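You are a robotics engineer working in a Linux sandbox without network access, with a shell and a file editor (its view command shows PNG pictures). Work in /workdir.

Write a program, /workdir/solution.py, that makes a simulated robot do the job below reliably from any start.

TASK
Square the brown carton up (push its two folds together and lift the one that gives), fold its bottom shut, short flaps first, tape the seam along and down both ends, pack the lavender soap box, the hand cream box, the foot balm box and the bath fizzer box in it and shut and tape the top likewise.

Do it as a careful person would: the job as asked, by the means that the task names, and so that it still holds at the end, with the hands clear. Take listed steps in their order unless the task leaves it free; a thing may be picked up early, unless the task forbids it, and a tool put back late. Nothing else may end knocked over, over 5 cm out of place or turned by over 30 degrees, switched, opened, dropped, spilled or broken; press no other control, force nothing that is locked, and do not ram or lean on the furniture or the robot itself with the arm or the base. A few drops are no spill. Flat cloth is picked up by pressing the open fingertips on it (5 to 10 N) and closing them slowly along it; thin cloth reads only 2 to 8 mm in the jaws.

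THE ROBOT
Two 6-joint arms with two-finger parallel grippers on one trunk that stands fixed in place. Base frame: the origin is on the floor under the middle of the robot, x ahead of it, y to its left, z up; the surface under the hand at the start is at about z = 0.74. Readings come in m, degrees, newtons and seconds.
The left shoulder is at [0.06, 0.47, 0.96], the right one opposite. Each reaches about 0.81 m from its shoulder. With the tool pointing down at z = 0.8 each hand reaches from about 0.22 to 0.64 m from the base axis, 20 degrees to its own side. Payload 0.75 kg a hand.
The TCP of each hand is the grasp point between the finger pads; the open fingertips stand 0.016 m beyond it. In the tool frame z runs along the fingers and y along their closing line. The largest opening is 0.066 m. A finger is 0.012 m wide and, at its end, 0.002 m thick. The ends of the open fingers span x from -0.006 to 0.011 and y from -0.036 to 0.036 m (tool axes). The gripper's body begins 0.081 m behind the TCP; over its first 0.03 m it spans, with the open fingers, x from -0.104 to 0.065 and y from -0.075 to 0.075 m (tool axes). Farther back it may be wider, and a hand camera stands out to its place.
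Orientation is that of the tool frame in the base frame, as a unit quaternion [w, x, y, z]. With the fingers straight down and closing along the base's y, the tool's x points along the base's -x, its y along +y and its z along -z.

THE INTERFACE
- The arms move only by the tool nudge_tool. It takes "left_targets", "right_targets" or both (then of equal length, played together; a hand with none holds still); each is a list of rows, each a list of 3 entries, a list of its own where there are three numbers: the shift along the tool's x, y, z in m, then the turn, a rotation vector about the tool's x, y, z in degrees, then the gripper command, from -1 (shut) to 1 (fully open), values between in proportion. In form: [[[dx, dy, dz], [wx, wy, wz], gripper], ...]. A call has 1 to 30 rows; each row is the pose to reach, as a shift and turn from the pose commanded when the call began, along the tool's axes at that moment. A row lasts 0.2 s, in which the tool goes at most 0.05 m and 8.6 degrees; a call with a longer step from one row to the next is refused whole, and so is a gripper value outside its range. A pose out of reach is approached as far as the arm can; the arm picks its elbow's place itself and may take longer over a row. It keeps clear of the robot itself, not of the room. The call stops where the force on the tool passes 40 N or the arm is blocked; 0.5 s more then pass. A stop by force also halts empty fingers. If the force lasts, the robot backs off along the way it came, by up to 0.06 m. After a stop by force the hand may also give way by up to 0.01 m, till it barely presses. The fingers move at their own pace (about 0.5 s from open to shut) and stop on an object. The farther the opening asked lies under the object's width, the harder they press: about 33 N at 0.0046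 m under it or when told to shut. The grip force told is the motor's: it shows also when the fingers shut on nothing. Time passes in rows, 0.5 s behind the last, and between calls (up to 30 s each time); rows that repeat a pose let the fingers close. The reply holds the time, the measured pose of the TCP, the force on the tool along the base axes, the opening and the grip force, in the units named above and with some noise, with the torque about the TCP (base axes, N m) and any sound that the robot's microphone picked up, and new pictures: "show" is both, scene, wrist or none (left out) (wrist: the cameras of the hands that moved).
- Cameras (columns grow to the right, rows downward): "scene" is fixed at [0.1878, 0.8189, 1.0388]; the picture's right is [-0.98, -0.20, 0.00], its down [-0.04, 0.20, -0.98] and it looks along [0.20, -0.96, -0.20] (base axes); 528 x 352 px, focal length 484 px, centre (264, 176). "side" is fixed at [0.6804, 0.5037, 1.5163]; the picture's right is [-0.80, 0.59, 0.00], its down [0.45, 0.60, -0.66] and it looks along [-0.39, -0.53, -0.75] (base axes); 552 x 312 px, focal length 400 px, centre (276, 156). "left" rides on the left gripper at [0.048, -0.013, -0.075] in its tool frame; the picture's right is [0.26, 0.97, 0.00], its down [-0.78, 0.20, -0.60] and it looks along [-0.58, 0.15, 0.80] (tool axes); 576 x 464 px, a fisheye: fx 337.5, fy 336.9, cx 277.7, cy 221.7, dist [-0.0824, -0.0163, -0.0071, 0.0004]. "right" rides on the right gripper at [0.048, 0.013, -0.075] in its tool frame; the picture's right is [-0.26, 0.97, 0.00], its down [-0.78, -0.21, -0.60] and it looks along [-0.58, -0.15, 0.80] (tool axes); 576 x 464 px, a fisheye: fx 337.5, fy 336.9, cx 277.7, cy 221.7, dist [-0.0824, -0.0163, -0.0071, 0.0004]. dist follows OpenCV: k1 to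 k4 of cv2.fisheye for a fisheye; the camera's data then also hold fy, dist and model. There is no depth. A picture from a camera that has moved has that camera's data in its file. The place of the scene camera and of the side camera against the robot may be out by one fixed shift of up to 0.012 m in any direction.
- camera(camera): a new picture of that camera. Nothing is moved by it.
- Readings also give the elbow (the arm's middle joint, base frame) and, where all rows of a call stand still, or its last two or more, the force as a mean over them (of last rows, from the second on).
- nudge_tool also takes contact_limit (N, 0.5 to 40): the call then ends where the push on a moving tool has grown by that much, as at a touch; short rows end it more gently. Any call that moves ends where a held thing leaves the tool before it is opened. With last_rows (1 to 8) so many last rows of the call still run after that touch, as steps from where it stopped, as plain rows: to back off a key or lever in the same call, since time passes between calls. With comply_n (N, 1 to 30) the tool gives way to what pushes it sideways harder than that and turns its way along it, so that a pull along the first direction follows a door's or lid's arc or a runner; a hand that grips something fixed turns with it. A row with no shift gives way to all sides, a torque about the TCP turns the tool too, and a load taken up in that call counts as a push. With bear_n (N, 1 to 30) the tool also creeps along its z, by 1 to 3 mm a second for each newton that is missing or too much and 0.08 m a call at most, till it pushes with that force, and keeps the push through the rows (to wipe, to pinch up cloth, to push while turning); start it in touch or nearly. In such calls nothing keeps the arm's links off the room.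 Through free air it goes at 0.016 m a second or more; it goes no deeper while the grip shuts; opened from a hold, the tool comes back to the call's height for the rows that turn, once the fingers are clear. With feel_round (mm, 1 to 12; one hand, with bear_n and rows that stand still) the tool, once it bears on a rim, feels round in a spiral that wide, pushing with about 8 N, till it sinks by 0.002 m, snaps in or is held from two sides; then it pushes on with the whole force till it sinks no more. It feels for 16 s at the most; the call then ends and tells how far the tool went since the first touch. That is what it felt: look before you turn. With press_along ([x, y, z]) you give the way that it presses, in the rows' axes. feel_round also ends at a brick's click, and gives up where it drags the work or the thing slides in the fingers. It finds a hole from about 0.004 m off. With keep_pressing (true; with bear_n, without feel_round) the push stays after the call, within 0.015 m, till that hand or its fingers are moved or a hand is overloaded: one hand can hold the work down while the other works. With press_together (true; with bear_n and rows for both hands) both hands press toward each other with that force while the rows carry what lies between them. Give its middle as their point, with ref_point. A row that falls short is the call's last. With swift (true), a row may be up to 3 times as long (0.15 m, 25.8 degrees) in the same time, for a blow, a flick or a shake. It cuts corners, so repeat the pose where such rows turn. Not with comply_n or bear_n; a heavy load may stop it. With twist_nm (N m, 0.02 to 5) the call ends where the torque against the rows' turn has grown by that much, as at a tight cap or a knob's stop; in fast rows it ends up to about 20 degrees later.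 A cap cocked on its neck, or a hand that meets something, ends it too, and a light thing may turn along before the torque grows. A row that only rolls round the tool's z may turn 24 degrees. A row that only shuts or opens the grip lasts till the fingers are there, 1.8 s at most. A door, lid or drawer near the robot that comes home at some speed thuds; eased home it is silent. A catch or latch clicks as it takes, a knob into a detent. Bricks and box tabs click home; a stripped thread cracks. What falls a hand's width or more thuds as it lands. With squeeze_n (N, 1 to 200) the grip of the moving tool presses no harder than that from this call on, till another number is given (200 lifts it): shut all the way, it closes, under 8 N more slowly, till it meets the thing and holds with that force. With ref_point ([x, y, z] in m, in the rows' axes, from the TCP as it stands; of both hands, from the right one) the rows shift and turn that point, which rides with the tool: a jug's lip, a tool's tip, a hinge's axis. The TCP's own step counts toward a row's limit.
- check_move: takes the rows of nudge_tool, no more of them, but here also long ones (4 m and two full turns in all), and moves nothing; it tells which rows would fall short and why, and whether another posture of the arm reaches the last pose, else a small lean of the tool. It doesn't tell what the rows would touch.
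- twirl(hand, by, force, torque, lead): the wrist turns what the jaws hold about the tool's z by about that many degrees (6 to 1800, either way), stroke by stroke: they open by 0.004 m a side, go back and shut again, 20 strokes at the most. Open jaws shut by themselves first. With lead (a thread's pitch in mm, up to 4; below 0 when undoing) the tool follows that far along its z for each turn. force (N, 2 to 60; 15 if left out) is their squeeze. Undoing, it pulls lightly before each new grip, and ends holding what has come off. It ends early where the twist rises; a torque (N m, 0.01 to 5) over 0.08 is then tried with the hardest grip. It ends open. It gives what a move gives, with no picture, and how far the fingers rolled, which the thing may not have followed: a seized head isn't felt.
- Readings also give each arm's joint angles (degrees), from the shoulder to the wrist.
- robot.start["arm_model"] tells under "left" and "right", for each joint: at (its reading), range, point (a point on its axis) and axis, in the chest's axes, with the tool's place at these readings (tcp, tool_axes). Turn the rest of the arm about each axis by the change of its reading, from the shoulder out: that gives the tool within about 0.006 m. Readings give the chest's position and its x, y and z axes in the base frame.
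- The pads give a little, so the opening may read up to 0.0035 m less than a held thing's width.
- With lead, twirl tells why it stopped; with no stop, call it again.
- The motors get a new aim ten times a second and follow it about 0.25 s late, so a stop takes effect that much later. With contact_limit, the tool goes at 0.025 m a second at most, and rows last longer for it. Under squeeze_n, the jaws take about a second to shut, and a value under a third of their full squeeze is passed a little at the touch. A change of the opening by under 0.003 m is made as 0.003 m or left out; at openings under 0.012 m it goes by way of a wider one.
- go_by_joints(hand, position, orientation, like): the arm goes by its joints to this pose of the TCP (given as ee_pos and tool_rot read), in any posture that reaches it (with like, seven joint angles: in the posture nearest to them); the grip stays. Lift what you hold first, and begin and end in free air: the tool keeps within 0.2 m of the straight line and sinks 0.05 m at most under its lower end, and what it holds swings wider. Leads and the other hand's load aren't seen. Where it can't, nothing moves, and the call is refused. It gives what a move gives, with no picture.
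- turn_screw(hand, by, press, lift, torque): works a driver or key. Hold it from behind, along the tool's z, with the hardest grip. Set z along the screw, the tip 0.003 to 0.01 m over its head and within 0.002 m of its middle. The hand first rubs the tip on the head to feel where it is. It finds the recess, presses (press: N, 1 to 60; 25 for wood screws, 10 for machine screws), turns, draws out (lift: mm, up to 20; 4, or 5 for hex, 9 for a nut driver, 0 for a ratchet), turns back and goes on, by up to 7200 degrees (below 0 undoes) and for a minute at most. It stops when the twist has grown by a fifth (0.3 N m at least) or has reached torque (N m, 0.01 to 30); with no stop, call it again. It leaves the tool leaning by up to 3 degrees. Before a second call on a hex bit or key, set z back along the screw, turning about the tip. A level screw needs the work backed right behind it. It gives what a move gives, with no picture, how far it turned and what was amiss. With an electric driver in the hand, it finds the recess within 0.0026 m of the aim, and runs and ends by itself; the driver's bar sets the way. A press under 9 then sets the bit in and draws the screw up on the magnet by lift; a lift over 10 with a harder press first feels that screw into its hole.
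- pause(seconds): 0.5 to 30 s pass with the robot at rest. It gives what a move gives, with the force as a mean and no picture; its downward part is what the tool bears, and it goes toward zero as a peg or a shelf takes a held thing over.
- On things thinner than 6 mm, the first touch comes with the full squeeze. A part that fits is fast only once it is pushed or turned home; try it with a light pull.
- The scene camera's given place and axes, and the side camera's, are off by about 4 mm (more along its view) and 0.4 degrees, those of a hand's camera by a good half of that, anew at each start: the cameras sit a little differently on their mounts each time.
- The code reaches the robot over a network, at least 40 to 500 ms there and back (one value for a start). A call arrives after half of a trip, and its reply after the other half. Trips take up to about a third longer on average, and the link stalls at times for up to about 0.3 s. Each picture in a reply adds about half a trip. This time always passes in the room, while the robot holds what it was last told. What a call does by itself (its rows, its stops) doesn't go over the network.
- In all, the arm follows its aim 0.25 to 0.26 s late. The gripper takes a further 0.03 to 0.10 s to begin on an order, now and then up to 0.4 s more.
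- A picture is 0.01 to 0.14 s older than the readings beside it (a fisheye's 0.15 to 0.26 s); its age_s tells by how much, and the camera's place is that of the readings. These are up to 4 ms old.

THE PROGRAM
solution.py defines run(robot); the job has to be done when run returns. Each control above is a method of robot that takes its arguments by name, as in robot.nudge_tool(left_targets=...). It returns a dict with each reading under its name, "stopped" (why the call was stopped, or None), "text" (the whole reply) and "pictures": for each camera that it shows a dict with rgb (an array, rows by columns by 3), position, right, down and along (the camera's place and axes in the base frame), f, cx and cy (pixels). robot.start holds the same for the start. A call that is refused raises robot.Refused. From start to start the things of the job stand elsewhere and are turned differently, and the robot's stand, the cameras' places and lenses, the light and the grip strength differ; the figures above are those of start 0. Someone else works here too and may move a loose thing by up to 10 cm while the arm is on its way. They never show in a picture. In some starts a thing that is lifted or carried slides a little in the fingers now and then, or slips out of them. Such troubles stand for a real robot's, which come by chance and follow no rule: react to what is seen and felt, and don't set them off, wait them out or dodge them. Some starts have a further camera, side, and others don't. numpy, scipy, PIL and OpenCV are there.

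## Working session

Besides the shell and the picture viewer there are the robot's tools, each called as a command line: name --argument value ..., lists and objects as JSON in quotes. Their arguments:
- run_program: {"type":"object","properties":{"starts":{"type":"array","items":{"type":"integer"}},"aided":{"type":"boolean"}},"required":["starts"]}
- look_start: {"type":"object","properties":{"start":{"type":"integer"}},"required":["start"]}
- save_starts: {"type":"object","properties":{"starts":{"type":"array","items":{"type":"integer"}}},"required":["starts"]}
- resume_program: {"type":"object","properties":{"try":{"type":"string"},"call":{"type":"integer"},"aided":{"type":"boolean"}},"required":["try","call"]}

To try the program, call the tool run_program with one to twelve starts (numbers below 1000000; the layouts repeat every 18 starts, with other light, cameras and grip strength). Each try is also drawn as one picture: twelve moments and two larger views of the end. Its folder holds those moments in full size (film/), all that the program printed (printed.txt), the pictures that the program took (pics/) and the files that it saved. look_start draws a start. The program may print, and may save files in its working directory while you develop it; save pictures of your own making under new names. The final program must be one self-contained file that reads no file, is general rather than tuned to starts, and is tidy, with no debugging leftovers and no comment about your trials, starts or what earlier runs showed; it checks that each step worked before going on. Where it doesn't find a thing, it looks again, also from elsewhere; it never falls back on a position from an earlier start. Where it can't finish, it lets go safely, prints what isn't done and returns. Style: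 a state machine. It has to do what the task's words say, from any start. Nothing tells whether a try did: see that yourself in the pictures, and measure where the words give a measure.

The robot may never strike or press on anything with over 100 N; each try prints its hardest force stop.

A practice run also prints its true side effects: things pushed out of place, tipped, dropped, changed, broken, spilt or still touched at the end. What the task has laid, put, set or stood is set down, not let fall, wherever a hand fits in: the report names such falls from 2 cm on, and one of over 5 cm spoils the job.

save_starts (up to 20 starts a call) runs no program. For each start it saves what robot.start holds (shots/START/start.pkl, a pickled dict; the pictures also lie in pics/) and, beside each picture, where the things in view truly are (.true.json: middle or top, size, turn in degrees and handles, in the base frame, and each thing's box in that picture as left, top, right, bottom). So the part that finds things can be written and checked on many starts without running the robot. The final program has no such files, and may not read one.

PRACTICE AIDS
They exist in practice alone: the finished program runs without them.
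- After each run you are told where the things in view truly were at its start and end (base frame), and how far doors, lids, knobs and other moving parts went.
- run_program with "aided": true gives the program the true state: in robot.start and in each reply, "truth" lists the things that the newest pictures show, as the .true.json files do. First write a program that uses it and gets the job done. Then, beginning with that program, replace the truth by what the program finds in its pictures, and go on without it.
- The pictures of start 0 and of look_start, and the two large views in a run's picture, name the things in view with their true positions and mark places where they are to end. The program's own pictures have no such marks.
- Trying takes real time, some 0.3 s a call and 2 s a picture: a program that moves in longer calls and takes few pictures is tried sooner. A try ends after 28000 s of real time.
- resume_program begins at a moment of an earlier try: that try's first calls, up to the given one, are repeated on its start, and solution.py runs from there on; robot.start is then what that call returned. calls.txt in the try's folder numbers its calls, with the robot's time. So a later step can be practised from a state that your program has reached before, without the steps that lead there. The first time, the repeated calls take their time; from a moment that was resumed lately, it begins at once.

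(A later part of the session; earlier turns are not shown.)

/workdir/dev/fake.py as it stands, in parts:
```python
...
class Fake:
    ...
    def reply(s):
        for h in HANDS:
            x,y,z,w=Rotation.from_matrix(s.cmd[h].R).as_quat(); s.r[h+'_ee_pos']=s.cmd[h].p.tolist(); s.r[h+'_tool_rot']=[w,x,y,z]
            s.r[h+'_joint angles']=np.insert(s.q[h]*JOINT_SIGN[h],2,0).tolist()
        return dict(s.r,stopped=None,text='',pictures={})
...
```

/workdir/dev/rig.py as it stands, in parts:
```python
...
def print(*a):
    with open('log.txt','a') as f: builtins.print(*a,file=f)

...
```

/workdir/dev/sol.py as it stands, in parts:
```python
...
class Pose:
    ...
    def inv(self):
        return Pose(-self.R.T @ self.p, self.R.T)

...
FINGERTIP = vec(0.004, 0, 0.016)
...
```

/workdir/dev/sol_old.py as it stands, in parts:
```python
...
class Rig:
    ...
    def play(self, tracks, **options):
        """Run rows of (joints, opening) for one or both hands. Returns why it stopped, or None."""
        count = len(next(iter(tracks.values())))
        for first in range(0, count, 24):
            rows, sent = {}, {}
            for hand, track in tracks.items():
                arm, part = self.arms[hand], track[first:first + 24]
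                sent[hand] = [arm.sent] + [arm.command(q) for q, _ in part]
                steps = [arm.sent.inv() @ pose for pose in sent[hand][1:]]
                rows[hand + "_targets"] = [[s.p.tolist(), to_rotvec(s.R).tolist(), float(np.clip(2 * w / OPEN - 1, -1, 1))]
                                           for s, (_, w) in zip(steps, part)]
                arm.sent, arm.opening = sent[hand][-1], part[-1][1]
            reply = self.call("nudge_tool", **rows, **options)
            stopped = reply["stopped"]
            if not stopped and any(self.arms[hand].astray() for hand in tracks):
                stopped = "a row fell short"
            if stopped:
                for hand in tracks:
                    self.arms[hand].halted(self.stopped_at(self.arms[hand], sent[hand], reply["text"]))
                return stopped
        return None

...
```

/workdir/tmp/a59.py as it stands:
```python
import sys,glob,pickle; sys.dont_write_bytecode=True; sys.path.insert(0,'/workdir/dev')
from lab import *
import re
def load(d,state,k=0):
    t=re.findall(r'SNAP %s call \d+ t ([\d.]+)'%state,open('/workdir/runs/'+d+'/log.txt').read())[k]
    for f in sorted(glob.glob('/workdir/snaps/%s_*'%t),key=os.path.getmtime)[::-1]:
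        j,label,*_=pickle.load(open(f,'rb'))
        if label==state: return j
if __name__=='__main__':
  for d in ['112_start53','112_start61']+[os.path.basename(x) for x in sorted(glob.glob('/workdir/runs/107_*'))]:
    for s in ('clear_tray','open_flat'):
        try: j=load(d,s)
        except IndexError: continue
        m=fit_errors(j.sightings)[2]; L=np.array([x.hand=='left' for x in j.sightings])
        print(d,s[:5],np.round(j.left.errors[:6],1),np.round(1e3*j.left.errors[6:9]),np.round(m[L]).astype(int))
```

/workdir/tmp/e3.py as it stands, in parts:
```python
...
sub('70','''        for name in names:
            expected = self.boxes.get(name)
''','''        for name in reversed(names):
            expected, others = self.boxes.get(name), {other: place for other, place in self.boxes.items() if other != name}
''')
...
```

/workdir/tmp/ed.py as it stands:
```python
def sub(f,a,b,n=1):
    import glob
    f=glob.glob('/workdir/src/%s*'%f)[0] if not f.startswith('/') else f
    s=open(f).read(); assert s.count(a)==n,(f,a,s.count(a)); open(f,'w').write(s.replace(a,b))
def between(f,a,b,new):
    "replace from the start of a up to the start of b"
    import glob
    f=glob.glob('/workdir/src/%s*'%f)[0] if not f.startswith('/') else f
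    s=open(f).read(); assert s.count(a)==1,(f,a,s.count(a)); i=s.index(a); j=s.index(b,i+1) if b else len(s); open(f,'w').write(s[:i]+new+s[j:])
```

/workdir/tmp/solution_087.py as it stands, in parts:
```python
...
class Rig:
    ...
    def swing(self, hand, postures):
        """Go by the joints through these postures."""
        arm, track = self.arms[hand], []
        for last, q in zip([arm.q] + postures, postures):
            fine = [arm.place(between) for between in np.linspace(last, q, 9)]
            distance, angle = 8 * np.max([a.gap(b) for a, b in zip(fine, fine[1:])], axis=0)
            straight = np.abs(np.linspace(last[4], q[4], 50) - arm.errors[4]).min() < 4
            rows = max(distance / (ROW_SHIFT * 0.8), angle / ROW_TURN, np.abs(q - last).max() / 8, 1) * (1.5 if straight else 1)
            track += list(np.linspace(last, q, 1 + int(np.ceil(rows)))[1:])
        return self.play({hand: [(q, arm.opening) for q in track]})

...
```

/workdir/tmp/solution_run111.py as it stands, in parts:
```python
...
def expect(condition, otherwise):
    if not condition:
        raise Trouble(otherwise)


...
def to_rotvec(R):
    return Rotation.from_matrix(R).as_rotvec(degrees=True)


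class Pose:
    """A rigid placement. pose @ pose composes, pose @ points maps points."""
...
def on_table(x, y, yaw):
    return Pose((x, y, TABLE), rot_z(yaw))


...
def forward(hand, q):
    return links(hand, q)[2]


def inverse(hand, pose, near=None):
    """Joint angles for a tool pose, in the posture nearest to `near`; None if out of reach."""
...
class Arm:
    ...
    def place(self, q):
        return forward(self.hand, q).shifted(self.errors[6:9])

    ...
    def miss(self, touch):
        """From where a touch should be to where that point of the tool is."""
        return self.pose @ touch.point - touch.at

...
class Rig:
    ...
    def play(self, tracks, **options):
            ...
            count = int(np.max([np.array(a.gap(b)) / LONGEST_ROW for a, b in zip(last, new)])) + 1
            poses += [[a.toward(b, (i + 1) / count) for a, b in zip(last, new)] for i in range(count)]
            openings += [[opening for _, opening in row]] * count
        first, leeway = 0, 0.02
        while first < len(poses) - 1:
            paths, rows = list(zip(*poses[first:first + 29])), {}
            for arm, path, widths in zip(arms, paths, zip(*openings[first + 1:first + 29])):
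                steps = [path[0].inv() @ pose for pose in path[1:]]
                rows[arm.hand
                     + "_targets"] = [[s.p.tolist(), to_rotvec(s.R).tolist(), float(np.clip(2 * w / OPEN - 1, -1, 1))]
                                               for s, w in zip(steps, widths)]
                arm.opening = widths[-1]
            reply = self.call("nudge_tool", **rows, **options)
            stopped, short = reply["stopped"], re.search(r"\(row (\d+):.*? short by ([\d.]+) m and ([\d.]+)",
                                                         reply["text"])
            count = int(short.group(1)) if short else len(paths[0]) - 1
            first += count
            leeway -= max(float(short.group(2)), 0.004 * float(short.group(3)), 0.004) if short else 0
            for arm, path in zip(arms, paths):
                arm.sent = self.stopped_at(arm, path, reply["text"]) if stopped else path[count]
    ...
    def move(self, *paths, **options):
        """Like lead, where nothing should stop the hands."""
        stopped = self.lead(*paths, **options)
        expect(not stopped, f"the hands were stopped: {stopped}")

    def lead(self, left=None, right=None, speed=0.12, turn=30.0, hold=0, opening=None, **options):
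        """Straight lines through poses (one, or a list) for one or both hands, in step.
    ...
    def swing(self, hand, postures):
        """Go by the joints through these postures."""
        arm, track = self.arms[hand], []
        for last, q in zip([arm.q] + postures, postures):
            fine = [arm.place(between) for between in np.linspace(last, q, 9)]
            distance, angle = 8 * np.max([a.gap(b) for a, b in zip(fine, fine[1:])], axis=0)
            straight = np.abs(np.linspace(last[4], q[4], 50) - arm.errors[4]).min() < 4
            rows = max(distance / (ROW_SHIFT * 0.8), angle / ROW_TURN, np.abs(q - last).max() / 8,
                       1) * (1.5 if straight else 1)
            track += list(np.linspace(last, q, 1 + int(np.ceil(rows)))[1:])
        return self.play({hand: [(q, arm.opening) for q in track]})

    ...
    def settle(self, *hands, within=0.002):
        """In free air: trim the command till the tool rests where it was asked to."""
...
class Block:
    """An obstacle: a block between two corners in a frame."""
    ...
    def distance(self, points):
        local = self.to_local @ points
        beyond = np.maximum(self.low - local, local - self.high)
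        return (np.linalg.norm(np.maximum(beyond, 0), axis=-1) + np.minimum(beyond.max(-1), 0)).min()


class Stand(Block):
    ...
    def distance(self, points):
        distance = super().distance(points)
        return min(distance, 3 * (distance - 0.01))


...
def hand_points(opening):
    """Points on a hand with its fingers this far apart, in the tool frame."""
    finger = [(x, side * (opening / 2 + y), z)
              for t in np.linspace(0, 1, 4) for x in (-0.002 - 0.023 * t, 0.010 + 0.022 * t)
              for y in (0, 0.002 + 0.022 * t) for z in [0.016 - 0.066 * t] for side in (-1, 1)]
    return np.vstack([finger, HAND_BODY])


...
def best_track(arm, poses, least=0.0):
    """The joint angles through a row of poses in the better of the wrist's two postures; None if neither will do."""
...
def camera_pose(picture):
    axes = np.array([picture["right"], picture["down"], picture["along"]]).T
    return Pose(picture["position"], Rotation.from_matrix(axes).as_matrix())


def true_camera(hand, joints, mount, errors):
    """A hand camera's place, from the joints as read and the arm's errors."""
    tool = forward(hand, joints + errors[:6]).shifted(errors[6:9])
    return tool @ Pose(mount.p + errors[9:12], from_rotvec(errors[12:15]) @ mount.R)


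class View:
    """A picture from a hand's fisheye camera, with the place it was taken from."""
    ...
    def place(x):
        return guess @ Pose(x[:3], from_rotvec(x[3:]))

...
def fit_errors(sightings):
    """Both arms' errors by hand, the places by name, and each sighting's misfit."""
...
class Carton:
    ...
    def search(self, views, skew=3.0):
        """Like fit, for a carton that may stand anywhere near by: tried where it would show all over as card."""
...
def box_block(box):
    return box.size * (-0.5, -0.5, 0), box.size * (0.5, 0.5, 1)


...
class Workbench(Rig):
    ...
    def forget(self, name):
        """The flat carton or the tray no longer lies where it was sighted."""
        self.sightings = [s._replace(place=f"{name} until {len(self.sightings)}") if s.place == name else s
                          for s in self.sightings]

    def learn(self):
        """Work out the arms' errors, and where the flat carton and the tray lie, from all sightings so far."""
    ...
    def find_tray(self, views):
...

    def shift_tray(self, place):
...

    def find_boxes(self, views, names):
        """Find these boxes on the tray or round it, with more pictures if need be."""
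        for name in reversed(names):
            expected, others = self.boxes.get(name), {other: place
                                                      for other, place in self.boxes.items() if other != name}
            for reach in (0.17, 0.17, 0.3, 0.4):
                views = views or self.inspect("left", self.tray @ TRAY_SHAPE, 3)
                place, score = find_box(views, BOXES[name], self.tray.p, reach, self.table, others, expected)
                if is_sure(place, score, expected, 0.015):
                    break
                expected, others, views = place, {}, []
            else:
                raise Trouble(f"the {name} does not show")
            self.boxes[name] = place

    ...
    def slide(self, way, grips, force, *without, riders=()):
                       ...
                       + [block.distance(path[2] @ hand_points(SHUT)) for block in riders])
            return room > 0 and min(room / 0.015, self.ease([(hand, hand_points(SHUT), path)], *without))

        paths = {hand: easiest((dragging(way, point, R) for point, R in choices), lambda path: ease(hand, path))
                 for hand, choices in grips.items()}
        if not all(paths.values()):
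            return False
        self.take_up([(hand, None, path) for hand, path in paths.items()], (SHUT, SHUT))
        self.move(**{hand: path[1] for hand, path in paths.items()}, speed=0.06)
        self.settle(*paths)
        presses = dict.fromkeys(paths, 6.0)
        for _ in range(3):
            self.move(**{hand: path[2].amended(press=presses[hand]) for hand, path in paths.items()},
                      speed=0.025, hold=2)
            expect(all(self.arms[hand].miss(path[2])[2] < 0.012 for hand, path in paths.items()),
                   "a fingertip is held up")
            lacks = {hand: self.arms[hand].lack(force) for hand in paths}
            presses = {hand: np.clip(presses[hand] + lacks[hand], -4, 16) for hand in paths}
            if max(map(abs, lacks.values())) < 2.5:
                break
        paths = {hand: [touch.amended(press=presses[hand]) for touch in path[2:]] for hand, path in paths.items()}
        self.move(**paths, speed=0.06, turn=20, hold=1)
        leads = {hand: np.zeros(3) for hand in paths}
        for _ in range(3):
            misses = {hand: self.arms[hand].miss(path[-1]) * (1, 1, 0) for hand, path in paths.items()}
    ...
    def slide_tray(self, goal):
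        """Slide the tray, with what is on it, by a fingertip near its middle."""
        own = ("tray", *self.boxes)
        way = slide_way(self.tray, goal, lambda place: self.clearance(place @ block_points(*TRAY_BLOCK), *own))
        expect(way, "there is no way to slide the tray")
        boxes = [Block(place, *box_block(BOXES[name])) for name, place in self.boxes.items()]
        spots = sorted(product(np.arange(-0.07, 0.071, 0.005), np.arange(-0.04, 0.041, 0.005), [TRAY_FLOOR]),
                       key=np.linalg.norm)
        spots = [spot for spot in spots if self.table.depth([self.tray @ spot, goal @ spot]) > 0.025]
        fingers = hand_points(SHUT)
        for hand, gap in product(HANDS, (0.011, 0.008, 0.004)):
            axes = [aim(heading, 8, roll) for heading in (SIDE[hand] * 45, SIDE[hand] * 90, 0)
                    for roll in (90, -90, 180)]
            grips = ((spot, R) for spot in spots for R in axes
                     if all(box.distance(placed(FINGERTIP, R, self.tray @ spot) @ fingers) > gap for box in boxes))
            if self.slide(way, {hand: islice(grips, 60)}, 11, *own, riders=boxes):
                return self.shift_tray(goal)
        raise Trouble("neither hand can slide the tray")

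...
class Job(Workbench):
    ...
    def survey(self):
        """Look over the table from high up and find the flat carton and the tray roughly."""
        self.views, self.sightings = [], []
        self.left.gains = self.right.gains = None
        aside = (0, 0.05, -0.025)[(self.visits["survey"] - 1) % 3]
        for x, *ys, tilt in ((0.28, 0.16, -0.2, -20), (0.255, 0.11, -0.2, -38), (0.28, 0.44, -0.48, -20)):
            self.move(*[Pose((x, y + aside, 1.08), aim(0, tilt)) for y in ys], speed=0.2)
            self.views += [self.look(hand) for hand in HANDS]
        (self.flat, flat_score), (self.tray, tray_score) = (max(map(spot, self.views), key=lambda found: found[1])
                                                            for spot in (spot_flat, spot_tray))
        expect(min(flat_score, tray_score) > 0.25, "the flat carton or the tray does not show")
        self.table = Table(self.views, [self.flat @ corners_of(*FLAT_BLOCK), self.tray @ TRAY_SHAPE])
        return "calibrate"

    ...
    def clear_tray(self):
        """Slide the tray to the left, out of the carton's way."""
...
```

View /tmp/m.png

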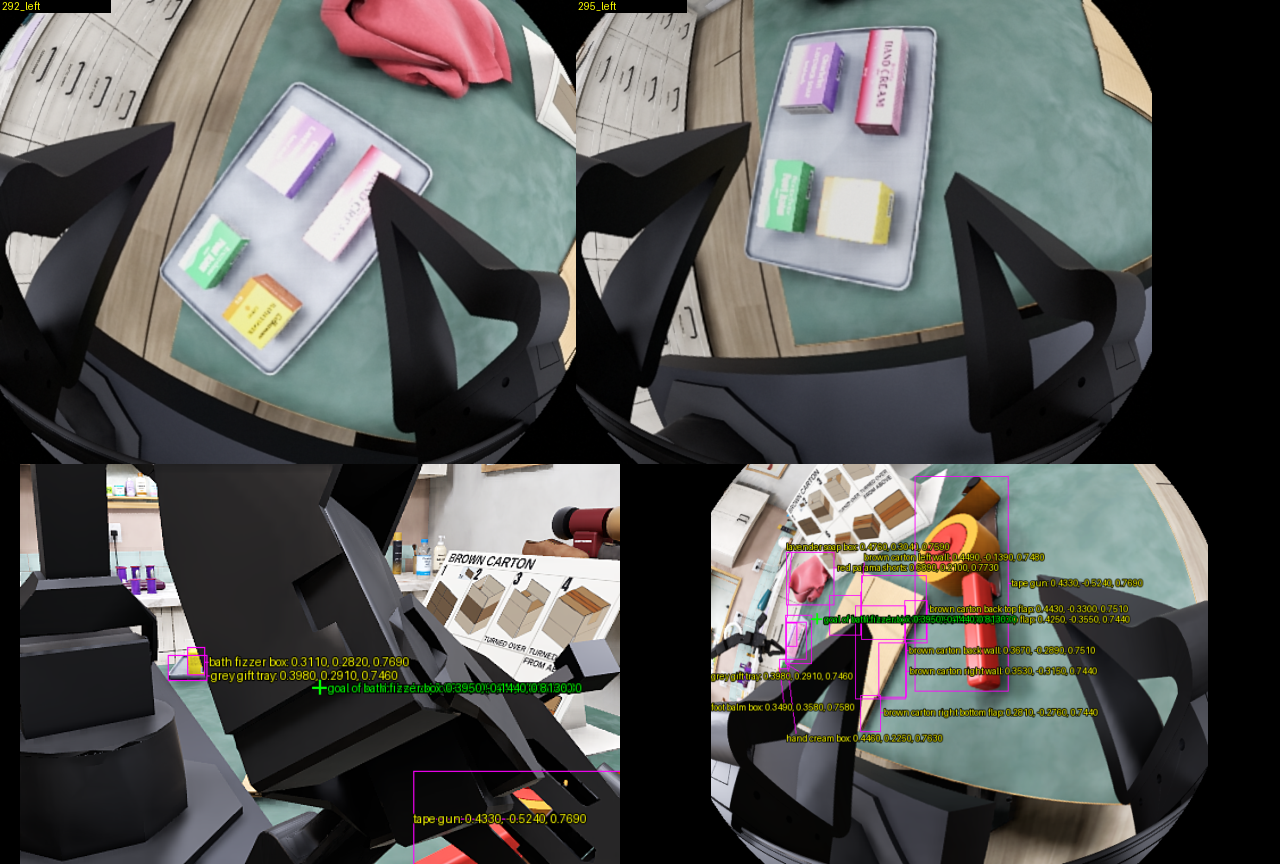

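```bash
cd /workdir && sed -n '/^class View/,/^def is_mat/p' src/30_camera.py; sed -n '/^def fit_outline/,$p' src/30_camera.py; sed -n 22,125p src/62_boxes.py
```

```text
class View:
    """A picture from a hand's fisheye camera, with the place it was taken from."""

    def __init__(self, picture, arm):
        self.focal, self.centre = vec(picture["f"], picture["fy"]), vec(picture["cx"], picture["cy"])
        self.dist = np.array(picture["dist"], float)
        self.hand, self.joints, self.mount = arm.hand, arm.read_joints(), arm.read_pose().inv() @ camera_pose(picture)
        self.pose = true_camera(arm.hand, self.joints, self.mount, arm.errors)
        self.rgb = np.asarray(picture["rgb"])
        self.clear = self.unobstructed(arm.width)
        arm.gains = self.white_balance(arm.gains)
        self.gains = np.ones(3) if arm.gains is None else arm.gains

    def bend(self, angle):
        t = np.minimum(angle, 1.25) ** 2
        k = self.dist
        return 1 + t * (k[0] + t * (k[1] + t * (k[2] + t * k[3])))

    def project(self, points, pose=None):
        q = (pose or self.pose).inv() @ points
        radius = np.hypot(q[..., 0], q[..., 1]) + 1e-12
        angle = np.arctan2(radius, q[..., 2])
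        return self.centre + self.focal * q[..., :2] * (angle * self.bend(angle) / radius)[..., None]

    def unobstructed(self, opening):
        """1 where the picture shows the room, 0 on the fingers and outside the lens's circle."""
        mask = np.zeros(self.rgb.shape[:2], np.uint8)
        cv2.circle(mask, tuple(int(v) for v in self.centre), 305, 1, -1)
        for side in (-1, 1):
            corners = (FINGER_CORNERS + (0, opening / 2, 0)) * (1, side, 1)
            hull = cv2.convexHull(self.project(corners, self.mount).astype(np.int32))
            cv2.fillConvexPoly(mask, hull, 0)
            cv2.polylines(mask, [hull], True, 0, 26)
        mask[:2] = mask[-2:] = mask[:, :2] = mask[:, -2:] = 0
        return mask

    def white_balance(self, gains):
        """Gains that give the green table top its usual colour; the camera's last ones where too little of it shows.

        While a camera has none, the table top is the greenest large area."""
        pixels = cv2.blur(self.rgb, (3, 3))[::3, ::3][self.clear[::3, ::3] > 0].astype(float)
        if gains is None:
            tints, slack, cast = np.arange(0.115, 0.01, -0.01), 0.07, 1
        else:
            tints, slack, cast = [0.065], 0.03, gains / gains[1]
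        (r, g, b), total = (pixels * cast).T, (pixels * cast).sum(1) + 30
        tint, likely = (g - r) / total, (np.abs((g - b) / total - 0.03) < slack) & (total > 170)
        for middle in tints:
            green = likely & (np.abs(tint - middle) < 0.02)
            if green.sum() > 1500:
                for _ in range(3 if gains is None else 0):
                    green = likely & (np.abs(tint - np.median(tint[green])) < 0.02)
                return MAT_COLOUR / np.median(pixels[green], axis=0)
        return gains

    def colours(self):
        return cv2.GaussianBlur(self.rgb.astype(np.float32), (0, 0), 0.8) * self.gains.astype(np.float32)

    def evidence(self, test):
        """A picture of how well each pixel passes a colour test, from -1 to 1; 0 where the room is hidden."""
        colours = self.colours()
        r, g, b = (colours / (colours.sum(2, keepdims=True) + 30)).transpose(2, 0, 1)
        return np.clip(test(r, g, b), -1, 1).astype(np.float32) * self.clear

    def sample(self, image, points, pose=None):
        """An image's values at a grid of points in the room."""
        pixels = self.project(points, pose).astype(np.float32)
        return cv2.remap(image, pixels[..., 0], pixels[..., 1], cv2.INTER_LINEAR)

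    def shows(self, pixels):
        return map_coordinates(self.clear, [pixels[..., 1], pixels[..., 0]], order=0) > 0


def is_mat(r, g, b):
def fit_outline(views, test, model, spread, crisp=True, spans=(22, 14, 9, 5, 4, 3)):
    """Fit model(x), a list of convex parts, to the edges of a colour. x starts at 0 and is expected within `spread`.

    Returns x, the share of the outline in view that lies on an edge, and the number of its points in view."""
    images, x = [(view.evidence(test), view.colours() if crisp else None) for view in views], np.zeros(len(spread))

    def offsets(x):
        corners = np.vstack(model(x * spread))
        return np.concatenate([((view.project(weights @ corners) - found) * normal).sum(1)
                               for view, weights, found, normal in edges])

    def misfit(x):
        scaled = 4 * offsets(x) / span
        return np.r_[span / 4 * np.sign(scaled) * np.sqrt(np.log1p(scaled ** 2)), x]

    for span in spans:
        edges, count = [], 0
        for view, (image, colours) in zip(views, images):
            weights, pixels, normal = outline(view, model(x * spread))
            found, used = find_edges(view, image, pixels, normal, span, 0.45, colours)
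            edges.append((view, weights[used], found[used], normal[used]))
            count += len(pixels)
        x = least_squares(misfit, x, max_nfev=10).x
    fits = (np.abs(offsets(x)) < 2).sum()
    return x * spread, fits / max(count, 1), count

Box = namedtuple("Box", "size tint seat lean rake depth")
BOXES = {"lavender soap box": Box(vec(0.082, 0.054, 0.03), is_purple, (-0.059, 0.022, 90), -21, 7, 0.015),
         "hand cream box": Box(vec(0.115, 0.036, 0.034), is_pink, (0, -0.045, 0), 17, 10, 0.012),
         "foot balm box": Box(vec(0.072, 0.044, 0.028), is_green, (0.06, 0.021, 90), 21, 7, 0.015),
         "bath fizzer box": Box(vec(0.052, 0.052, 0.05), is_yellow, (0.003, 0.021, 90), 0, 7, 0.016)}


def box_grasp(box):
    return placed(FINGERTIP, aim(0) @ rot_y(-box.rake), (0, 0, box.size[2] - box.depth))


def box_opening(box):
    return min(OPEN, box.size[1] + 0.024)


def picking_plans(place, box):
    """The ways to come down on a box."""
    grasps = [moved(place, 0, 0, turn) @ box_grasp(box)
              for turn in range(0, 360, 90 if box.size[0] == box.size[1] else 180)]
    return [[("left", hand_points(box_opening(box)), [grasp.shifted(0, 0, 0.08), grasp])] for grasp in grasps]


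def box_seat(rim, box):
    """The tool pose that sets a box's lower edge down just over the carton's floor."""
    x, y, yaw = box.seat
    edge = vec(0, np.sign(box.lean) * box.size[1] / 2, 0)
    return rim @ placed(edge, rot_z(yaw) @ rot_x(-box.lean),
                        vec(x, y, FLOOR + 0.003) + rot_z(yaw) @ edge) @ box_grasp(box)


def box_block(box):
    return box.size * (-0.5, -0.5, 0), box.size * (0.5, 0.5, 1)


def spot_box(views, box, near, reach, table, others):
    """The place within reach, and off the other boxes, where most of a box's colour shows, and how much of it."""
    grid = plan_grid(on_table(*near[:2], 0), reach, 0.005, 0.7 * box.size[2])
    tinted = sum(view.sample(np.maximum(view.evidence(box.tint), 0), grid) for view in views)
    seen = sum(view.sample(view.clear, grid).astype(float) for view in views)
    free = grid[..., 0] < np.interp(grid[..., 1], table.ys, table.far) - 0.02
    for name, place in others.items():
        free &= np.any(np.abs(place.inv() @ grid)[..., :2] > BOXES[name].size[:2] / 2, axis=-1)
    amount = cv2.GaussianBlur(free * tinted / np.maximum(seen, min(2, len(views))), (0, 0), 3)
    return grid[np.unravel_index(amount.argmax(), amount.shape)], amount.max()


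def match_top(views, box, near, reach, turns):
    """The place near a given one where a box's top best fits the edges and colours in the views, and a
    score up to 1."""
    length, width = np.round(500 * box.size[:2]).astype(int)
    grid = plan_grid(near, reach + 0.001 * np.hypot(length, width) + 0.006, 0.001, box.size[2])
    plans = [np.dstack([np.sqrt(view.sample(view.colours(), grid)), view.sample(view.clear, grid)]) for view in views]
    tint = np.mean([view.sample(np.maximum(view.evidence(box.tint), 0), grid) for view in views], axis=0)
    middle, span, best = len(grid) // 2, int(1000 * reach), (None, -1)

    def turned(image):
        return cv2.warpAffine(image, cv2.getRotationMatrix2D((middle, middle), turn, 1), image.shape[:2])

    def window(image, size, dx=0, dy=0):
        return cv2.blur(image, size)[middle + dy - span:middle + dy + span + 1,
                                     middle + dx - span:middle + dx + span + 1]

    for turn in turns:
        sides = np.zeros((2, 4, 2 * span + 1, 2 * span + 1))
        for plan in map(turned, plans):
            seen = cv2.erode((plan[..., 3] > 0.99).astype(np.float32), np.ones((3, 3)))
            for k, (dx, dy, size,
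                    run) in enumerate(((1, 0, (1, 2 * width - 5), length), (0, 1, (2 * length - 5, 1), width))):
                step = cv2.blur(cv2.Sobel(plan[..., :3], -1, dx, dy), (1 + 8 * dy, 1 + 8 * dx))
                edge = np.tanh(np.linalg.norm(step, axis=2) / 9) * seen
                for row, image in zip(sides, (edge, seen)):
                    row[2 * k:2 * k + 2] += [window(image, size, s * run * dx, s * run * dy) for s in (-1, 1)]
        score = np.sqrt((sides[0] + 0.03) / (sides[1] + 0.15)).mean(0) ** 2
        score *= 0.5 + 0.5 * np.tanh(window(turned(tint), (2 * length + 1, 2 * width + 1)) / 0.15)
        if score.max() > best[1]:
            row, column = np.unravel_index(score.argmax(), score.shape)
            best = near @ Pose(R=rot_z(turn)) @ Pose((0.001 * (column - span), 0.001 * (row - span), 0)), score.max()
    return best


def find_box(views, box, near, reach, table, others, expected):
    """A box's place on the tray or the table and a score, or (None, 0) where it doesn't show."""
    spot, amount = spot_box(views, box, near, reach, table, others)
    place, score = None, 0
    if amount > 0.05:
        rough = match_top(views, box, Pose((*spot[:2], TABLE + TRAY_FLOOR)), 0.025 + 0.4 * box.size[0],
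                          range(-90, 90, 5))[0]
        place, score = match_top(views, box, rough, 0.005, range(-4, 5))
    if expected and not (place and place.gap(expected)[0] < 0.01):
        unmoved = match_top(views, box, expected, 0.009, range(-6, 7))
        return unmoved if unmoved[1] > max(0.15, 0.75 * score) else (place, score)
    return place, score


def is_sure(place, score, expected, within):
    """Glare can wash a box's top out, so a faint match counts too if it lies where the box was expected."""
    return score > 0.25 or score > 0.1 and expected is not None and place.gap(expected)[0] < within


def packing_plan(rim):
    return [("left", hand_points(OPEN), [box_seat(rim, box).shifted(0, 0, 0.12), box_seat(rim, box)])
            for box in BOXES.values()]
```

```bash
cd /workdir && cat > tmp/rv.py <<'EOF'
"""rebuild the views of an unaided try from its pics (needs a harness job of the same start for the mounts)"""
from a59 import *
import json,copy
class FakeArm:
    def __init__(s,arm): s.hand,s.mount,s.errors,s.gains,s.width,s.q=arm.hand,arm.lens.mount,np.zeros(15),None,.066,None
    def read_pose(s): return s.p
    def read_joints(s): return inverse(s.hand,s.p,None)
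def views_of(d,j):
    A={h:FakeArm(j.arms[h]) for h in HANDS}; V={}
    for f in sorted(glob.glob('/workdir/runs/%s/pics/*.png'%d)):
        n,h=os.path.basename(f)[:-4].split('_')
        if h not in HANDS or n=='000': continue
        p=json.load(open(f[:-3]+'json')); p['rgb']=np.array(Image.open(f).convert('RGB'))
        A[h].p=camera_pose(p)@A[h].mount.inv(); V[int(n)]=View(p,A[h])
    return V
def repose(V,E):
    for v in V: v.pose=true_camera(v.hand,v.joints,v.mount,E[v.hand])
EOF
cat > tmp/a60.py <<'EOF'
from rv import *
j=load('112_start53','open_flat'); V=views_of('111_start53',j); j0=load('112_start53','calibrate')
print('harness',np.round(j.left.errors[:6],1),np.round(1e3*j.left.errors[6:9]),np.round(j.left.errors[9:],3))
j.sightings=[]; j.flat,j.tray=j0.flat,j0.tray; j.views=list(V.values()); j.boxes={}
def add(ns,name,f):
    for n in ns:
        v=V[n]; c=f(v,getattr(j,name))
        if c is not None: j.sightings.append(Sighting(v.hand,v.joints,v.mount,c,name))
def rep(t):
    m=fit_errors(j.sightings)[2]
    print(t,np.round(j.left.errors[:6],1),np.round(1e3*j.left.errors[6:9]),np.round(j.left.errors[9:],3),np.round(m).astype(int),set(s.place for s in j.sightings)); print('   tray',j.tray.p,round(j.tray.yaw),{n[:4]:np.round(1e3*(j.tray.inv()@p.p)[:2]) for n,p in j.boxes.items()})
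add([n for n in V if 20<n<66],'flat',sight_flat); add([n for n in V if 70<n<122],'tray',sight_tray); j.learn()
j.find_boxes([V[n] for n in V if 105<n<122],list(BOXES)); rep('cal')
j.forget('tray'); j.shift_tray(on_table(.40,.295,j.tray.yaw))
def fb(ns): vs=[V[n] for n in ns]; j.find_tray(vs); j.find_boxes(vs,list(BOXES))
fb((138,142,145)); rep('slid')
for a,b in (((167,172),(177,181,184)),((206,211),(217,220,223)),((245,250),(256,259,263))):
    j.forget('flat'); add(a,'flat',sight_flat); j.learn(); fb(b); rep('again')
j.find_tray([V[292],V[295]]); rep('last')
EOF
cd tmp && python3 a60.py
```

```text
harness [ 1.1 -0.5  0.1 -4.3 -2.6 -3.3] [-3.  6. -1.] [-0.003  0.003  0.002  0.072  0.092 -0.032]
cal [ 0.1 -0.6  0.3 -4.1 -2.9 -2.5] [ 3. 13.  2.] [-0.003  0.003  0.003 -0.062  0.324 -0.029] [ 2  3  3  5  2  2  1  2 11  3  3 17 41  4 11  3 18  3] {'tray', 'flat'}
   tray [0.39  0.108 0.74 ] 156 {'bath': array([77., 40.]), 'foot': array([ 69., -44.]), 'hand': array([-61.,  46.]), 'lave': array([-67., -40.])}
slid [ 0.1 -0.6  0.3 -4.1 -2.9 -2.5] [ 3. 13.  2.] [-0.003  0.003  0.003 -0.062  0.324 -0.029] [ 2  3  3  5  2  2  1  2 11  3  3 17 41  4 11  3 18  3] {'flat', 'tray until 18'}
   tray [0.402 0.3   0.74 ] 156 {'bath': array([78., 40.]), 'foot': array([ 71., -44.]), 'hand': array([-60.,  46.]), 'lave': array([-66., -39.])}
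again [ 0.1 -0.6  0.3 -4.1 -2.9 -2.5] [ 3. 13.  2.] [-0.003  0.003  0.003 -0.062  0.324 -0.029] [ 1  3  2  6  2  2  2  2 12  3  3 17 41  4 11  3 18  3  2  1] {'flat until 18', 'flat', 'tray until 18'}
   tray [0.401 0.302 0.74 ] 156 {'bath': array([77., 40.]), 'foot': array([ 69., -44.]), 'hand': array([-59.,  46.]), 'lave': array([-67., -39.])}
again [ 0.1 -0.6  0.3 -4.1 -2.9 -2.5] [ 3. 13.  2.] [-0.003  0.003  0.003 -0.062  0.324 -0.029] [ 1  3  2  6  2  2  2  2 12  3  3 17 41  4 11  3 18  3  2  1  2  7] {'flat until 18', 'flat', 'flat until 20', 'tray until 18'}
   tray [0.4   0.301 0.74 ] 156 {'bath': array([78., 41.]), 'foot': array([ 72., -43.]), 'hand': array([-60.,  44.]), 'lave': array([-66., -39.])}
again [ 0.1 -0.6  0.3 -4.1 -2.9 -2.5] [ 3. 13.  2.] [-0.003  0.003  0.003 -0.062  0.324 -0.029] [ 1  2  2  6  2  2  2  2 12  3  3 17 41  4 11  3 18  3  2  1  1  7  1  1] {'flat until 20', 'flat until 22', 'tray until 18', 'flat until 18', 'flat'}
   tray [0.401 0.302 0.74 ] 156 {'bath': array([76., 40.]), 'foot': array([ 69., -45.]), 'hand': array([-61.,  44.]), 'lave': array([-67., -39.])}
last [ 0.1 -0.6  0.3 -4.1 -2.9 -2.5] [ 3. 13.  2.] [-0.003  0.003  0.003 -0.062  0.324 -0.029] [ 1  2  2  6  2  2  2  2 12  3  3 17 41  4 11  3 18  3  2  1  1  7  1  1] {'flat until 20', 'flat until 22', 'tray until 18', 'flat until 18', 'flat'}
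   tray [0.403 0.301 0.74 ] 156 {'bath': array([76., 40.]), 'foot': array([ 69., -45.]), 'hand': array([-61.,  44.]), 'lave': array([-67., -39.])}
```

```bash
cd /workdir/tmp && cat >> a60.py <<'EOF'
class Done(Exception): pass
def tu(plan,o):
    for h,_,p in plan:
        arm=j.arms[h]; t=best_track(arm,p,-.5)
        print(h,'spot',np.round(1e3*(j.tray.inv()@p[2].at)),'est',p[2].p,'read',[np.round(1e3*forward(h,q-arm.errors[:6]).p) for q in t[:3]],[np.round(q) for q in t[:3]],np.round(p[2].R,2))
        print({n[:4]:round(1e3*Block(pl,*box_block(BOXES[n])).distance(p[2]@hand_points(SHUT))) for n,pl in j.boxes.items()})
    raise Done
j.take_up=tu
try: j.slide_tray(Pose(j.tray_home.p,j.tray.R))
except Done: pass
j=load('112_start53','clear_tray'); j.take_up=tu
try: j.clear_tray()
except Done: pass
EOF
python3 a60.py | tail -8; cd ..; sed -n '/^def hand_points/,/^$/p' src/*.py; grep -n "^FINGER_CORNERS" -A3 src/*.py; grep -n "^HAND_BODY" -A3 src/*.py;  grep -n "^ERROR_SPREAD" -B3 -A16 src/*.py | cut -d- -f3-
```

```text
left spot [-0. 10.  4.] est [0.403 0.294 0.76 ] read [array([394., 293., 819.]), array([393., 291., 762.]), array([393., 291., 754.])] [array([-25.,  19., 113., -10.,  45., -18.]), array([-25.,  27., 115., -12.,  36., -15.]), array([-25.,  28., 115., -13.,  34., -15.])] [[-1.    0.    0.  ]
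 [-0.    0.99 -0.14]
 [-0.   -0.14 -0.99]]
{'bath': 26, 'foot': 25, 'hand': 13, 'lave': 18}
left spot [ 0. -0.  4.] est [0.394 0.11  0.76 ] read [array([392., 111., 818.]), array([390., 110., 761.]), array([390., 110., 753.])] [array([-46.,  35.,  86.,  -7.,  54., -43.]), array([-46.,  41.,  87.,  -8.,  47., -41.]), array([-46.,  42.,  87.,  -8.,  46., -41.])] [[-1.    0.    0.  ]
 [-0.    0.99 -0.14]
 [-0.   -0.14 -0.99]]
{'bath': 28, 'foot': 17, 'hand': 20, 'lave': 16}
def hand_points(opening):
    """Points on a hand with its fingers this far apart, in the tool frame."""
    finger = [(x, side * (opening / 2 + y), z)
              for t in np.linspace(0, 1, 4) for x in (-0.002 - 0.023 * t, 0.010 + 0.022 * t)
              for y in (0, 0.002 + 0.022 * t) for z in [0.016 - 0.066 * t] for side in (-1, 1)]
    return np.vstack([finger, HAND_BODY])

src/30_camera.py:6:FINGER_CORNERS = np.array([(-0.003, 0, 0.016), (0.009, 0, 0.016), (0.009, 0.003, 0.016), (-0.003, 0.003, 0.016),
src/30_camera.py-7-                           (-0.024, 0.001, -0.05), (0.032, 0.003, -0.045), (0.032, 0.025, -0.045),
src/30_camera.py-8-                           (-0.024, 0.025, -0.05),
src/30_camera.py-9-                           (0.02, 0.025, -0.07), (-0.017, 0.025, -0.075), (-0.017, 0.005, -0.075)])
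src/25_space.py:38:HAND_BODY = np.vstack([block_points(*corners) for corners in (
src/25_space.py-39-    ((-0.017, -0.075, -0.1), (0.026, 0.075, -0.072)), ((0.03, -0.022, -0.085), (0.065, 0.022, -0.065)),
src/25_space.py-40-    ((-0.104, -0.03, -0.125), (-0.05, 0.03, -0.083)), ((-0.035, -0.035, -0.2), (0.035, 0.035, -0.1)))])
src/25_space.py-41-
# ------------------------------------------------------------- calibration
# An arm's 15 errors: six joint offsets, a shift of its base, and a shift and a turn of its camera on the hand.

src/50_views.py:6:ERROR_SPREAD = vec(0.6, 0.6, 0.6, 4, 4, 4, 0.015, 0.015, 0.015, 0.003, 0.003, 0.003, 0.3, 0.3, 0.3)
USUAL_POSTURE = {"left": vec(-50, 25, 85, 0, 70, -50), "right": vec(35, 20, 95, 0, 65, 35)}

# One look at a thing of known shape: the camera's pose in the thing's frame, and a name for the place it lay in.
Sighting = namedtuple("Sighting", "hand joints mount camera place")


def viewing_postures(space, points, distances, count, share=0.62):
    """Postures, drawn at random, from which a hand's camera sees at least a share of these points."""
    arm, lens, found = space.arm, space.arm.lens, []
    middle = (points.min(0) + points.max(0)) / 2
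    for _ in range(9000):
        R = aim(RANDOM.uniform(-180, 180), RANDOM.uniform(0, 80), RANDOM.uniform(-180, 180))
        sight = R @ lens.mount.R @ unit(vec(RANDOM.uniform(-0.1, 0.1), RANDOM.uniform(-0.3, 0.05), 1))
        pose = placed(lens.mount.p, R, middle - sight * RANDOM.uniform(*distances))
        q = arm.solve(pose) if sight[2] < -0.6 else None
        if q is None or q[2] < 35 or not 20 < q[4] < 112 or abs(q[3]) > 85:
```

```bash
cd /workdir && sed -n '/^def comfort/,$p' src/25_space.py; grep -n "rec" dev/lab.py | cut -c1-260; sed -n '/^def forward/,/^def joint_margin/p' src/10_geometry.py
```

```text
def comfort(track):
    """How well postures keep off the joints' stops, a stretched elbow and a straight or whirling wrist: under 0
    is too near."""
    if any(q is None or q[4] * track[0][4] < 0 for q in track):
        return -1.0
    whirl = np.abs(np.diff(track, axis=0)).max(initial=0)
    return min((80 - whirl) / 20,
               *(min((joint_margin(q) - 6) / 6, (q[2] - STRETCHED_ELBOW - 8) / 16, (abs(q[4]) - 9) / 8) for q in track))


def best_track(arm, poses, least=0.0):
    """The joint angles through a row of poses in the better of the wrist's two postures; None if neither will do."""
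    q, tracks = arm.solve(poses[0]), []
    if q is None:
        return None
    for near in sorted((q, np.r_[q[:3], wrap(q[3] + 180), -q[4], wrap(q[5] + 180)]), key=lambda q: abs(q[3])):
        track = []
        for pose in poses:
            near = arm.solve(pose, near)
            if near is None:
                return None
            track.append(near)
        if comfort(track) >= least:
            tracks.append(track)
    return max(tracks, key=lambda track: min(comfort(track), 1) - np.abs(track)[:, 3].max() / 90, default=None)


def by_distance(places, origin):
    return sorted(places,
                  key=lambda place: np.linalg.norm(place.p - origin.p) + 0.002 * abs(wrap(place.yaw - origin.yaw)))


def easiest(options, ease):
    """The first option with an ease of 1 or more, else the one with the most; None if none is over 0."""
    best, most = None, 0
    for option in options:
        value = ease(option)
        if value >= 1:
            return option
        if value > most:
            best, most = option, value
    return best


def slide_way(start, goal, room):
    """Places through which a thing can be slid from start to goal with room all round; None if there are none."""
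    least = min(0.012, room(start) - 0.004, room(goal) - 0.004)
    for spread in np.linspace(0, 0.07, 150):
        stops = [start, moved(start.toward(goal, RANDOM.uniform(0, 1) ** 2), *RANDOM.normal(0, spread, 2), 0), goal]
        way = [a.toward(b, t) for a, b in zip(stops, stops[1:]) for t in np.linspace(0, 1, 6)[1:]]
        if all(room(place) > least for place in way):
            return way
    return None
7:np.set_printoptions(precision=3,suppress=True,linewidth=170)
31:                with open('rec.txt','a') as f_:
def forward(hand, q):
    return links(hand, q)[2]


def inverse(hand, pose, near=None):
    """Joint angles for a tool pose, in the posture nearest to `near`; None if out of reach."""
    w = pose.p - HAND * pose.R[:, 2] - SHOULDER[hand]
    upper, span = np.linalg.norm(UPPER_ARM), np.linalg.norm(w)
    if not 0.05 < span < upper + FOREARM - 1e-3:
        return None
    crook = np.arctan2(UPPER_ARM[0], UPPER_ARM[2])
    at_shoulder = np.arccos((upper ** 2 + span ** 2 - FOREARM ** 2) / (2 * upper * span))
    at_elbow = np.arccos((upper ** 2 + FOREARM ** 2 - span ** 2) / (2 * upper * FOREARM))
    arm = np.degrees([np.arctan2(w[1], w[0]),
                      np.arctan2(np.hypot(w[0], w[1]), w[2]) - at_shoulder - crook,
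                      np.pi - at_elbow + crook])
    M = (rot_z(arm[0]) @ rot_y(arm[1] + arm[2])).T @ pose.R
    wrist = np.degrees([np.arctan2(M[1, 2], M[0, 2]), np.arccos(np.clip(M[2, 2], -1, 1)),
                        np.arctan2(M[2, 1], -M[2, 0])])
    if near is None:
        return np.r_[arm, wrist]
    postures = [np.r_[arm, near[3:] + wrap(x - near[3:])] for x in (wrist, wrist * (1, -1, 1) + (180, 0, 180))]
    return min(postures, key=lambda q: np.abs(q - near).sum())


def joint_margin(q):
```

```bash
cd /workdir && sed -n 28,36p dev/lab.py | cut -c1-260; grep -A12 "^def snap" dev/lab.py | cut -c1-200; cd tmp; cat > a61.py <<'EOF'
from rv import *
R=np.loadtxt('/workdir/runs/112_start53/rec.txt')
j=load('112_start53','clear_tray'); a=j.left
print(j.tray.p,j.tray.yaw,a.errors[:9])
for n in (104,105,106,107):
    r=R[(R[:,0]==n)&(R[:,1]==0)][0]; P=a.place(r[8:14]+a.errors[:6]); print(n,np.round(r[8:14],1),forward('left',r[8:14]).p,P.p,np.round(1e3*(j.tray.inv()@(P@FINGERTIP))),np.round(P.R,2).ravel())
EOF
python3 a61.py
```

```text
                log('   REFUSED',s.n,name,e); raise
            s.take(r)
            if name!='camera' and getattr(s,'job',None) and not r.get('stopped'):
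                with open('rec.txt','a') as f_:
                    for h,a in s.job.arms.items():
                        old=a.reply; a.reply=r; qr=a.read_joints(); a.reply=old; qs=inverse(h,a.sent,qr)
                        if qs is not None: builtins.print(s.n,int(h=='right'),*np.round(np.r_[qs,qr,r[h+'_ft_force'],r[h+'_ft_torque'],a.drift,a.trim,a.q-a.errors[:6],name=='pause'],3),file=f_)
            if name!='camera':
                extra=[l for l in r['text'].split('\n') if l.strip() and not l.startswith(('time','left_','right_','chest','left joints allow','right joints allow','stops so far'))]
def snap(job,label):
    tap=job.robot; job.wait(0.5); job.robot=None
    for a in job.arms.values(): a.reply={k:v for k,v in a.reply.items() if k not in('pictures','truth')}
    pickle.dump((job,label,tap.n,tap.truth),open(key(tap.last),'wb')); job.robot=tap
    log('SNAP',label,'call',tap.n,'t',tap.last['time'])
def begin(robot):
    tap=Tap(robot); sol.print=say
    if robot.start.get('time',0)>0:
        job,label,tap.n,tr=pickle.load(open(nearest(robot.start),'rb')); tap.truth={**tr,**tap.truth}; job.robot=tap
        for a in job.arms.values(): a.reply=robot.start
        for k,v in dict(creased=None,heard='',gun_home=None,failures=Counter(),to_do=[SQUARING]*(label in('survey','calibrate','take_stock','clear_tray','align_flat','sight_flat','open_flat','straight
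        for a in job.arms.values(): a.__dict__.setdefault('source',(job.gun_home or job.gun)@GUN_GRASP if job.gun else None)
        for a in job.arms.values(): a.__dict__.setdefault('unsure',False)
[0.39  0.108 0.74 ] 156.1313670161017 [ 0.137 -0.686  0.422 -4.231 -2.927 -2.582  0.003  0.013  0.001]
104 [-48.4  32.6  89.9   4.7  52.4 -90.8] [0.391 0.117 0.821] [0.392 0.117 0.826] [ 1. -5. 70.] [-0.71 -0.7   0.1  -0.71  0.7  -0.1   0.   -0.14 -0.99]
105 [-48.4  38.7  91.2   4.9  44.9 -91.4] [0.39  0.117 0.765] [0.392 0.117 0.771] [ 1. -5. 15.] [-0.7  -0.7   0.1  -0.71  0.7  -0.1   0.   -0.15 -0.99]
106 [-48.4  39.2  91.3   4.8  44.9 -91. ] [0.388 0.119 0.761] [0.391 0.119 0.766] [ 4. -6. 10.] [-0.71 -0.7   0.1  -0.71  0.7  -0.1   0.   -0.14 -0.99]
107 [-48.3  39.3  91.4   4.7  44.4 -90.8] [0.388 0.118 0.759] [0.391 0.119 0.765] [ 3. -6.  9.] [-0.71 -0.7   0.1  -0.7   0.7  -0.1   0.   -0.14 -0.99]
```

```bash
cd /workdir/tmp && python3 - <<'EOF'
from ed import *
sub('70','''        self.move(**{hand: path[1] for hand, path in paths.items()}, speed=0.06)
        self.settle(*paths)
''','''        self.settle(*paths, within=0.003)
        self.lead(**{hand: path[1] for hand, path in paths.items()}, speed=0.025, contact_limit=15)
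        expect(all(self.arms[hand].miss(path[2])[2] < 0.022 for hand, path in paths.items()), "a fingertip is held up")
        self.settle(*paths)
''')
sub('70','''            expect(all(self.arms[hand].miss(path[2])[2] < 0.012 for hand, path in paths.items()),
                   "a fingertip is held up")
''','')
sub('70','product(HANDS, (0.011, 0.008, 0.004))','product(HANDS, (0.015, 0.011, 0.008, 0.004))')
sub('20','''                rows[arm.hand
                     + "_targets"] = [[s.p.tolist(), to_rotvec(s.R).tolist(), float(np.clip(2 * w / OPEN - 1, -1, 1))]
                                               for s, w in zip(steps, widths)]
''','''                grips = np.clip(2 * np.array(widths) / OPEN - 1, -1, 1).tolist()
                rows[arm.hand + "_targets"] = [[s.p.tolist(), to_rotvec(s.R).tolist(), g] for s, g in zip(steps, grips)]
''')
sub('20','''            stopped, short = reply["stopped"], re.search(r"\\(row (\\d+):.*? short by ([\\d.]+) m and ([\\d.]+)",
                                                         reply["text"])
''','''            stopped = reply["stopped"]
            short = re.search(r"\\(row (\\d+):.*? short by ([\\d.]+) m and ([\\d.]+)", reply["text"])
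''')
sub('20','''            rows = max(distance / (ROW_SHIFT * 0.8), angle / ROW_TURN, np.abs(q - last).max() / 8,
                       1) * (1.5 if straight else 1)
''','''            rows = max(distance / (ROW_SHIFT * 0.8), angle / ROW_TURN, np.abs(q - last).max() / 8, 1)
            rows *= 1.5 if straight else 1
''')
sub('62','''            for k, (dx, dy, size,
                    run) in enumerate(((1, 0, (1, 2 * width - 5), length), (0, 1, (2 * length - 5, 1), width))):
''','''            for k, (dx, dy, size, run) in enumerate(borders):
''')
sub('62','''int(1000 * reach), (None, -1)
''','''int(1000 * reach), (None, -1)
    borders = (1, 0, (1, 2 * width - 5), length), (0, 1, (2 * length - 5, 1), width)
''')
sub('70','''            expected, others = self.boxes.get(name), {other: place
                                                      for other, place in self.boxes.items() if other != name}
''','''            expected = self.boxes.get(name)
            others = {other: place for other, place in self.boxes.items() if other != name}
''')
EOF
cat > ts.py <<'EOF'
"""ts.py run starts : the hand pictures after each taping, and the last scene picture"""
import sys,glob,os,json; sys.dont_write_bytecode=True; sys.path.insert(0,'/workdir/dev')
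import numpy as np, cv2
from PIL import Image, ImageDraw
def crop(f,c,S=250):
    p=json.load(open(f[:-3]+'json')); im=np.array(Image.open(f).convert('RGB')); o=np.array(p['position']); R=np.array([p['right'],p['down'],p['along']])
    z=c-o; z/=np.linalg.norm(z); x=np.cross(z,(0,0,1)); x/=np.linalg.norm(x); y=np.cross(z,x)
    u,v=np.meshgrid(*[np.linspace(-.16,.16,S)]*2); q=(c+u[...,None]*x+v[...,None]*y-o)@R.T
    r=np.hypot(q[...,0],q[...,1]); a=np.arctan2(r,q[...,2]); t=a*a; k=p['dist']; b=a*(1+t*(k[0]+t*(k[1]+t*(k[2]+t*k[3]))))/r
    return cv2.remap(im,(p['cx']+p['f']*q[...,0]*b).astype('f4'),(p['cy']+p['fy']*q[...,1]*b).astype('f4'),cv2.INTER_AREA)
rows=[]
for s in sys.argv[2:]:
    d='/workdir/runs/%s_start%s'%(sys.argv[1],s); F=[f for f in sorted(glob.glob(d+'/pics/*.png'),key=lambda f:int(os.path.basename(f).split('_')[0])) if 'scene' not in f and 'side' not in f]
    N=[int(os.path.basename(f).split('_')[0]) for f in F]; I=[i for i in range(3,len(F)-1) if N[i]-N[i-1]>38 and all('right' in f for f in F[i-3:i])]
    row=[crop(F[i+k],np.array(c)) for i,c in ((I[0],(.39,-.085,.88)),(I[-1],(.385,-.11,.81))) for k in (0,1)]
    row.append(np.array(Image.open(sorted(glob.glob(d+'/film/*.png'))[-1]).convert('RGB').resize((375,250),Image.LANCZOS)))
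    im=Image.fromarray(np.hstack(row)); ImageDraw.Draw(im).text((3,3),s,fill='red'); rows.append(np.array(im))
Image.fromarray(np.vstack(rows)).save('/tmp/ts.png')
EOF
python3 ts.py 111 54 55 56 57 58; cp /tmp/ts.png /tmp/ts1.png; python3 ts.py 111 59 60 61 64; cd ..; diff -r /tmp/src_prewrap src | grep '^>' | cut -c3- | grep -v '"""' | head -230 | awk '{n=match($0,/[^ ]/); if(n>30) {print prev; print $0}; prev=$0}' | head -120
```

```text
        return np.concatenate([((view.project(weights @ corners) - found) * normal).sum(1)
                               for view, weights, found, normal in edges])
        return Pose(R=rot_z(90 * k)) @ Pose((0, LENGTH / 2, -BOARD) if k % 2
                                            else (0, WIDTH / 2, 0), rot_x(self.angles[k]))
        grid = rim @ np.array([[(x, middle + y, BOARD) for x in np.linspace(-0.085, 0.085, 30)]
                               for y in (-0.035, -0.015, 0.015, 0.035)])
        return cv2.blur(image, size)[middle + dy - span:middle + dy + span + 1,
                                     middle + dx - span:middle + dx + span + 1]
    x, share, count = fit_outline(views, is_not_mat, lambda x: [moved(guess, *x) @ part for part in GUN_SHAPE],
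                                  vec(0.02, 0.02, 8))
        x, share, _ = fit_outline(views, is_gun, lambda x: [varied(x) @ part for part in GUN_SHAPE],
                                  vec(0.01, 0.01, 0.01, 8, 6, 6))
        return self.q + self.arm.give(self.q, vec(0, 0, GUN_WEIGHT),
                                      hold.inv() @ GUN_MIDDLE) + self.arm.give(self.q, push, roller)
            fit = least_squares(lambda x: self.arm.place(np.r_[x, q[3:]]) @ roller - self.rim @ aim[:3],
                                self.q[:3], gtol=1e-12)
        return [STAND, self.table] + [block for name, blocks in things.items() if name not in without
                                      for block in blocks]
        x, share, _ = fit_outline(views, is_not_mat, lambda x: [moved(guess, *x) @ TRAY_SHAPE],
                                  vec(0.02, 0.02, 6), crisp=False)
        return bool(way) and max(self.carton.angles) > 45 and any(self.squeeze([carton.rim] + way[:count])
                                                                  for count in (10, 6, 3))
        plans = pinching_plans(opened, ["right"], [0],
                               swinging_up(opened, CREASING_PLACE @ Pose(R=rot_z(180))), SWING_BEND)
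```

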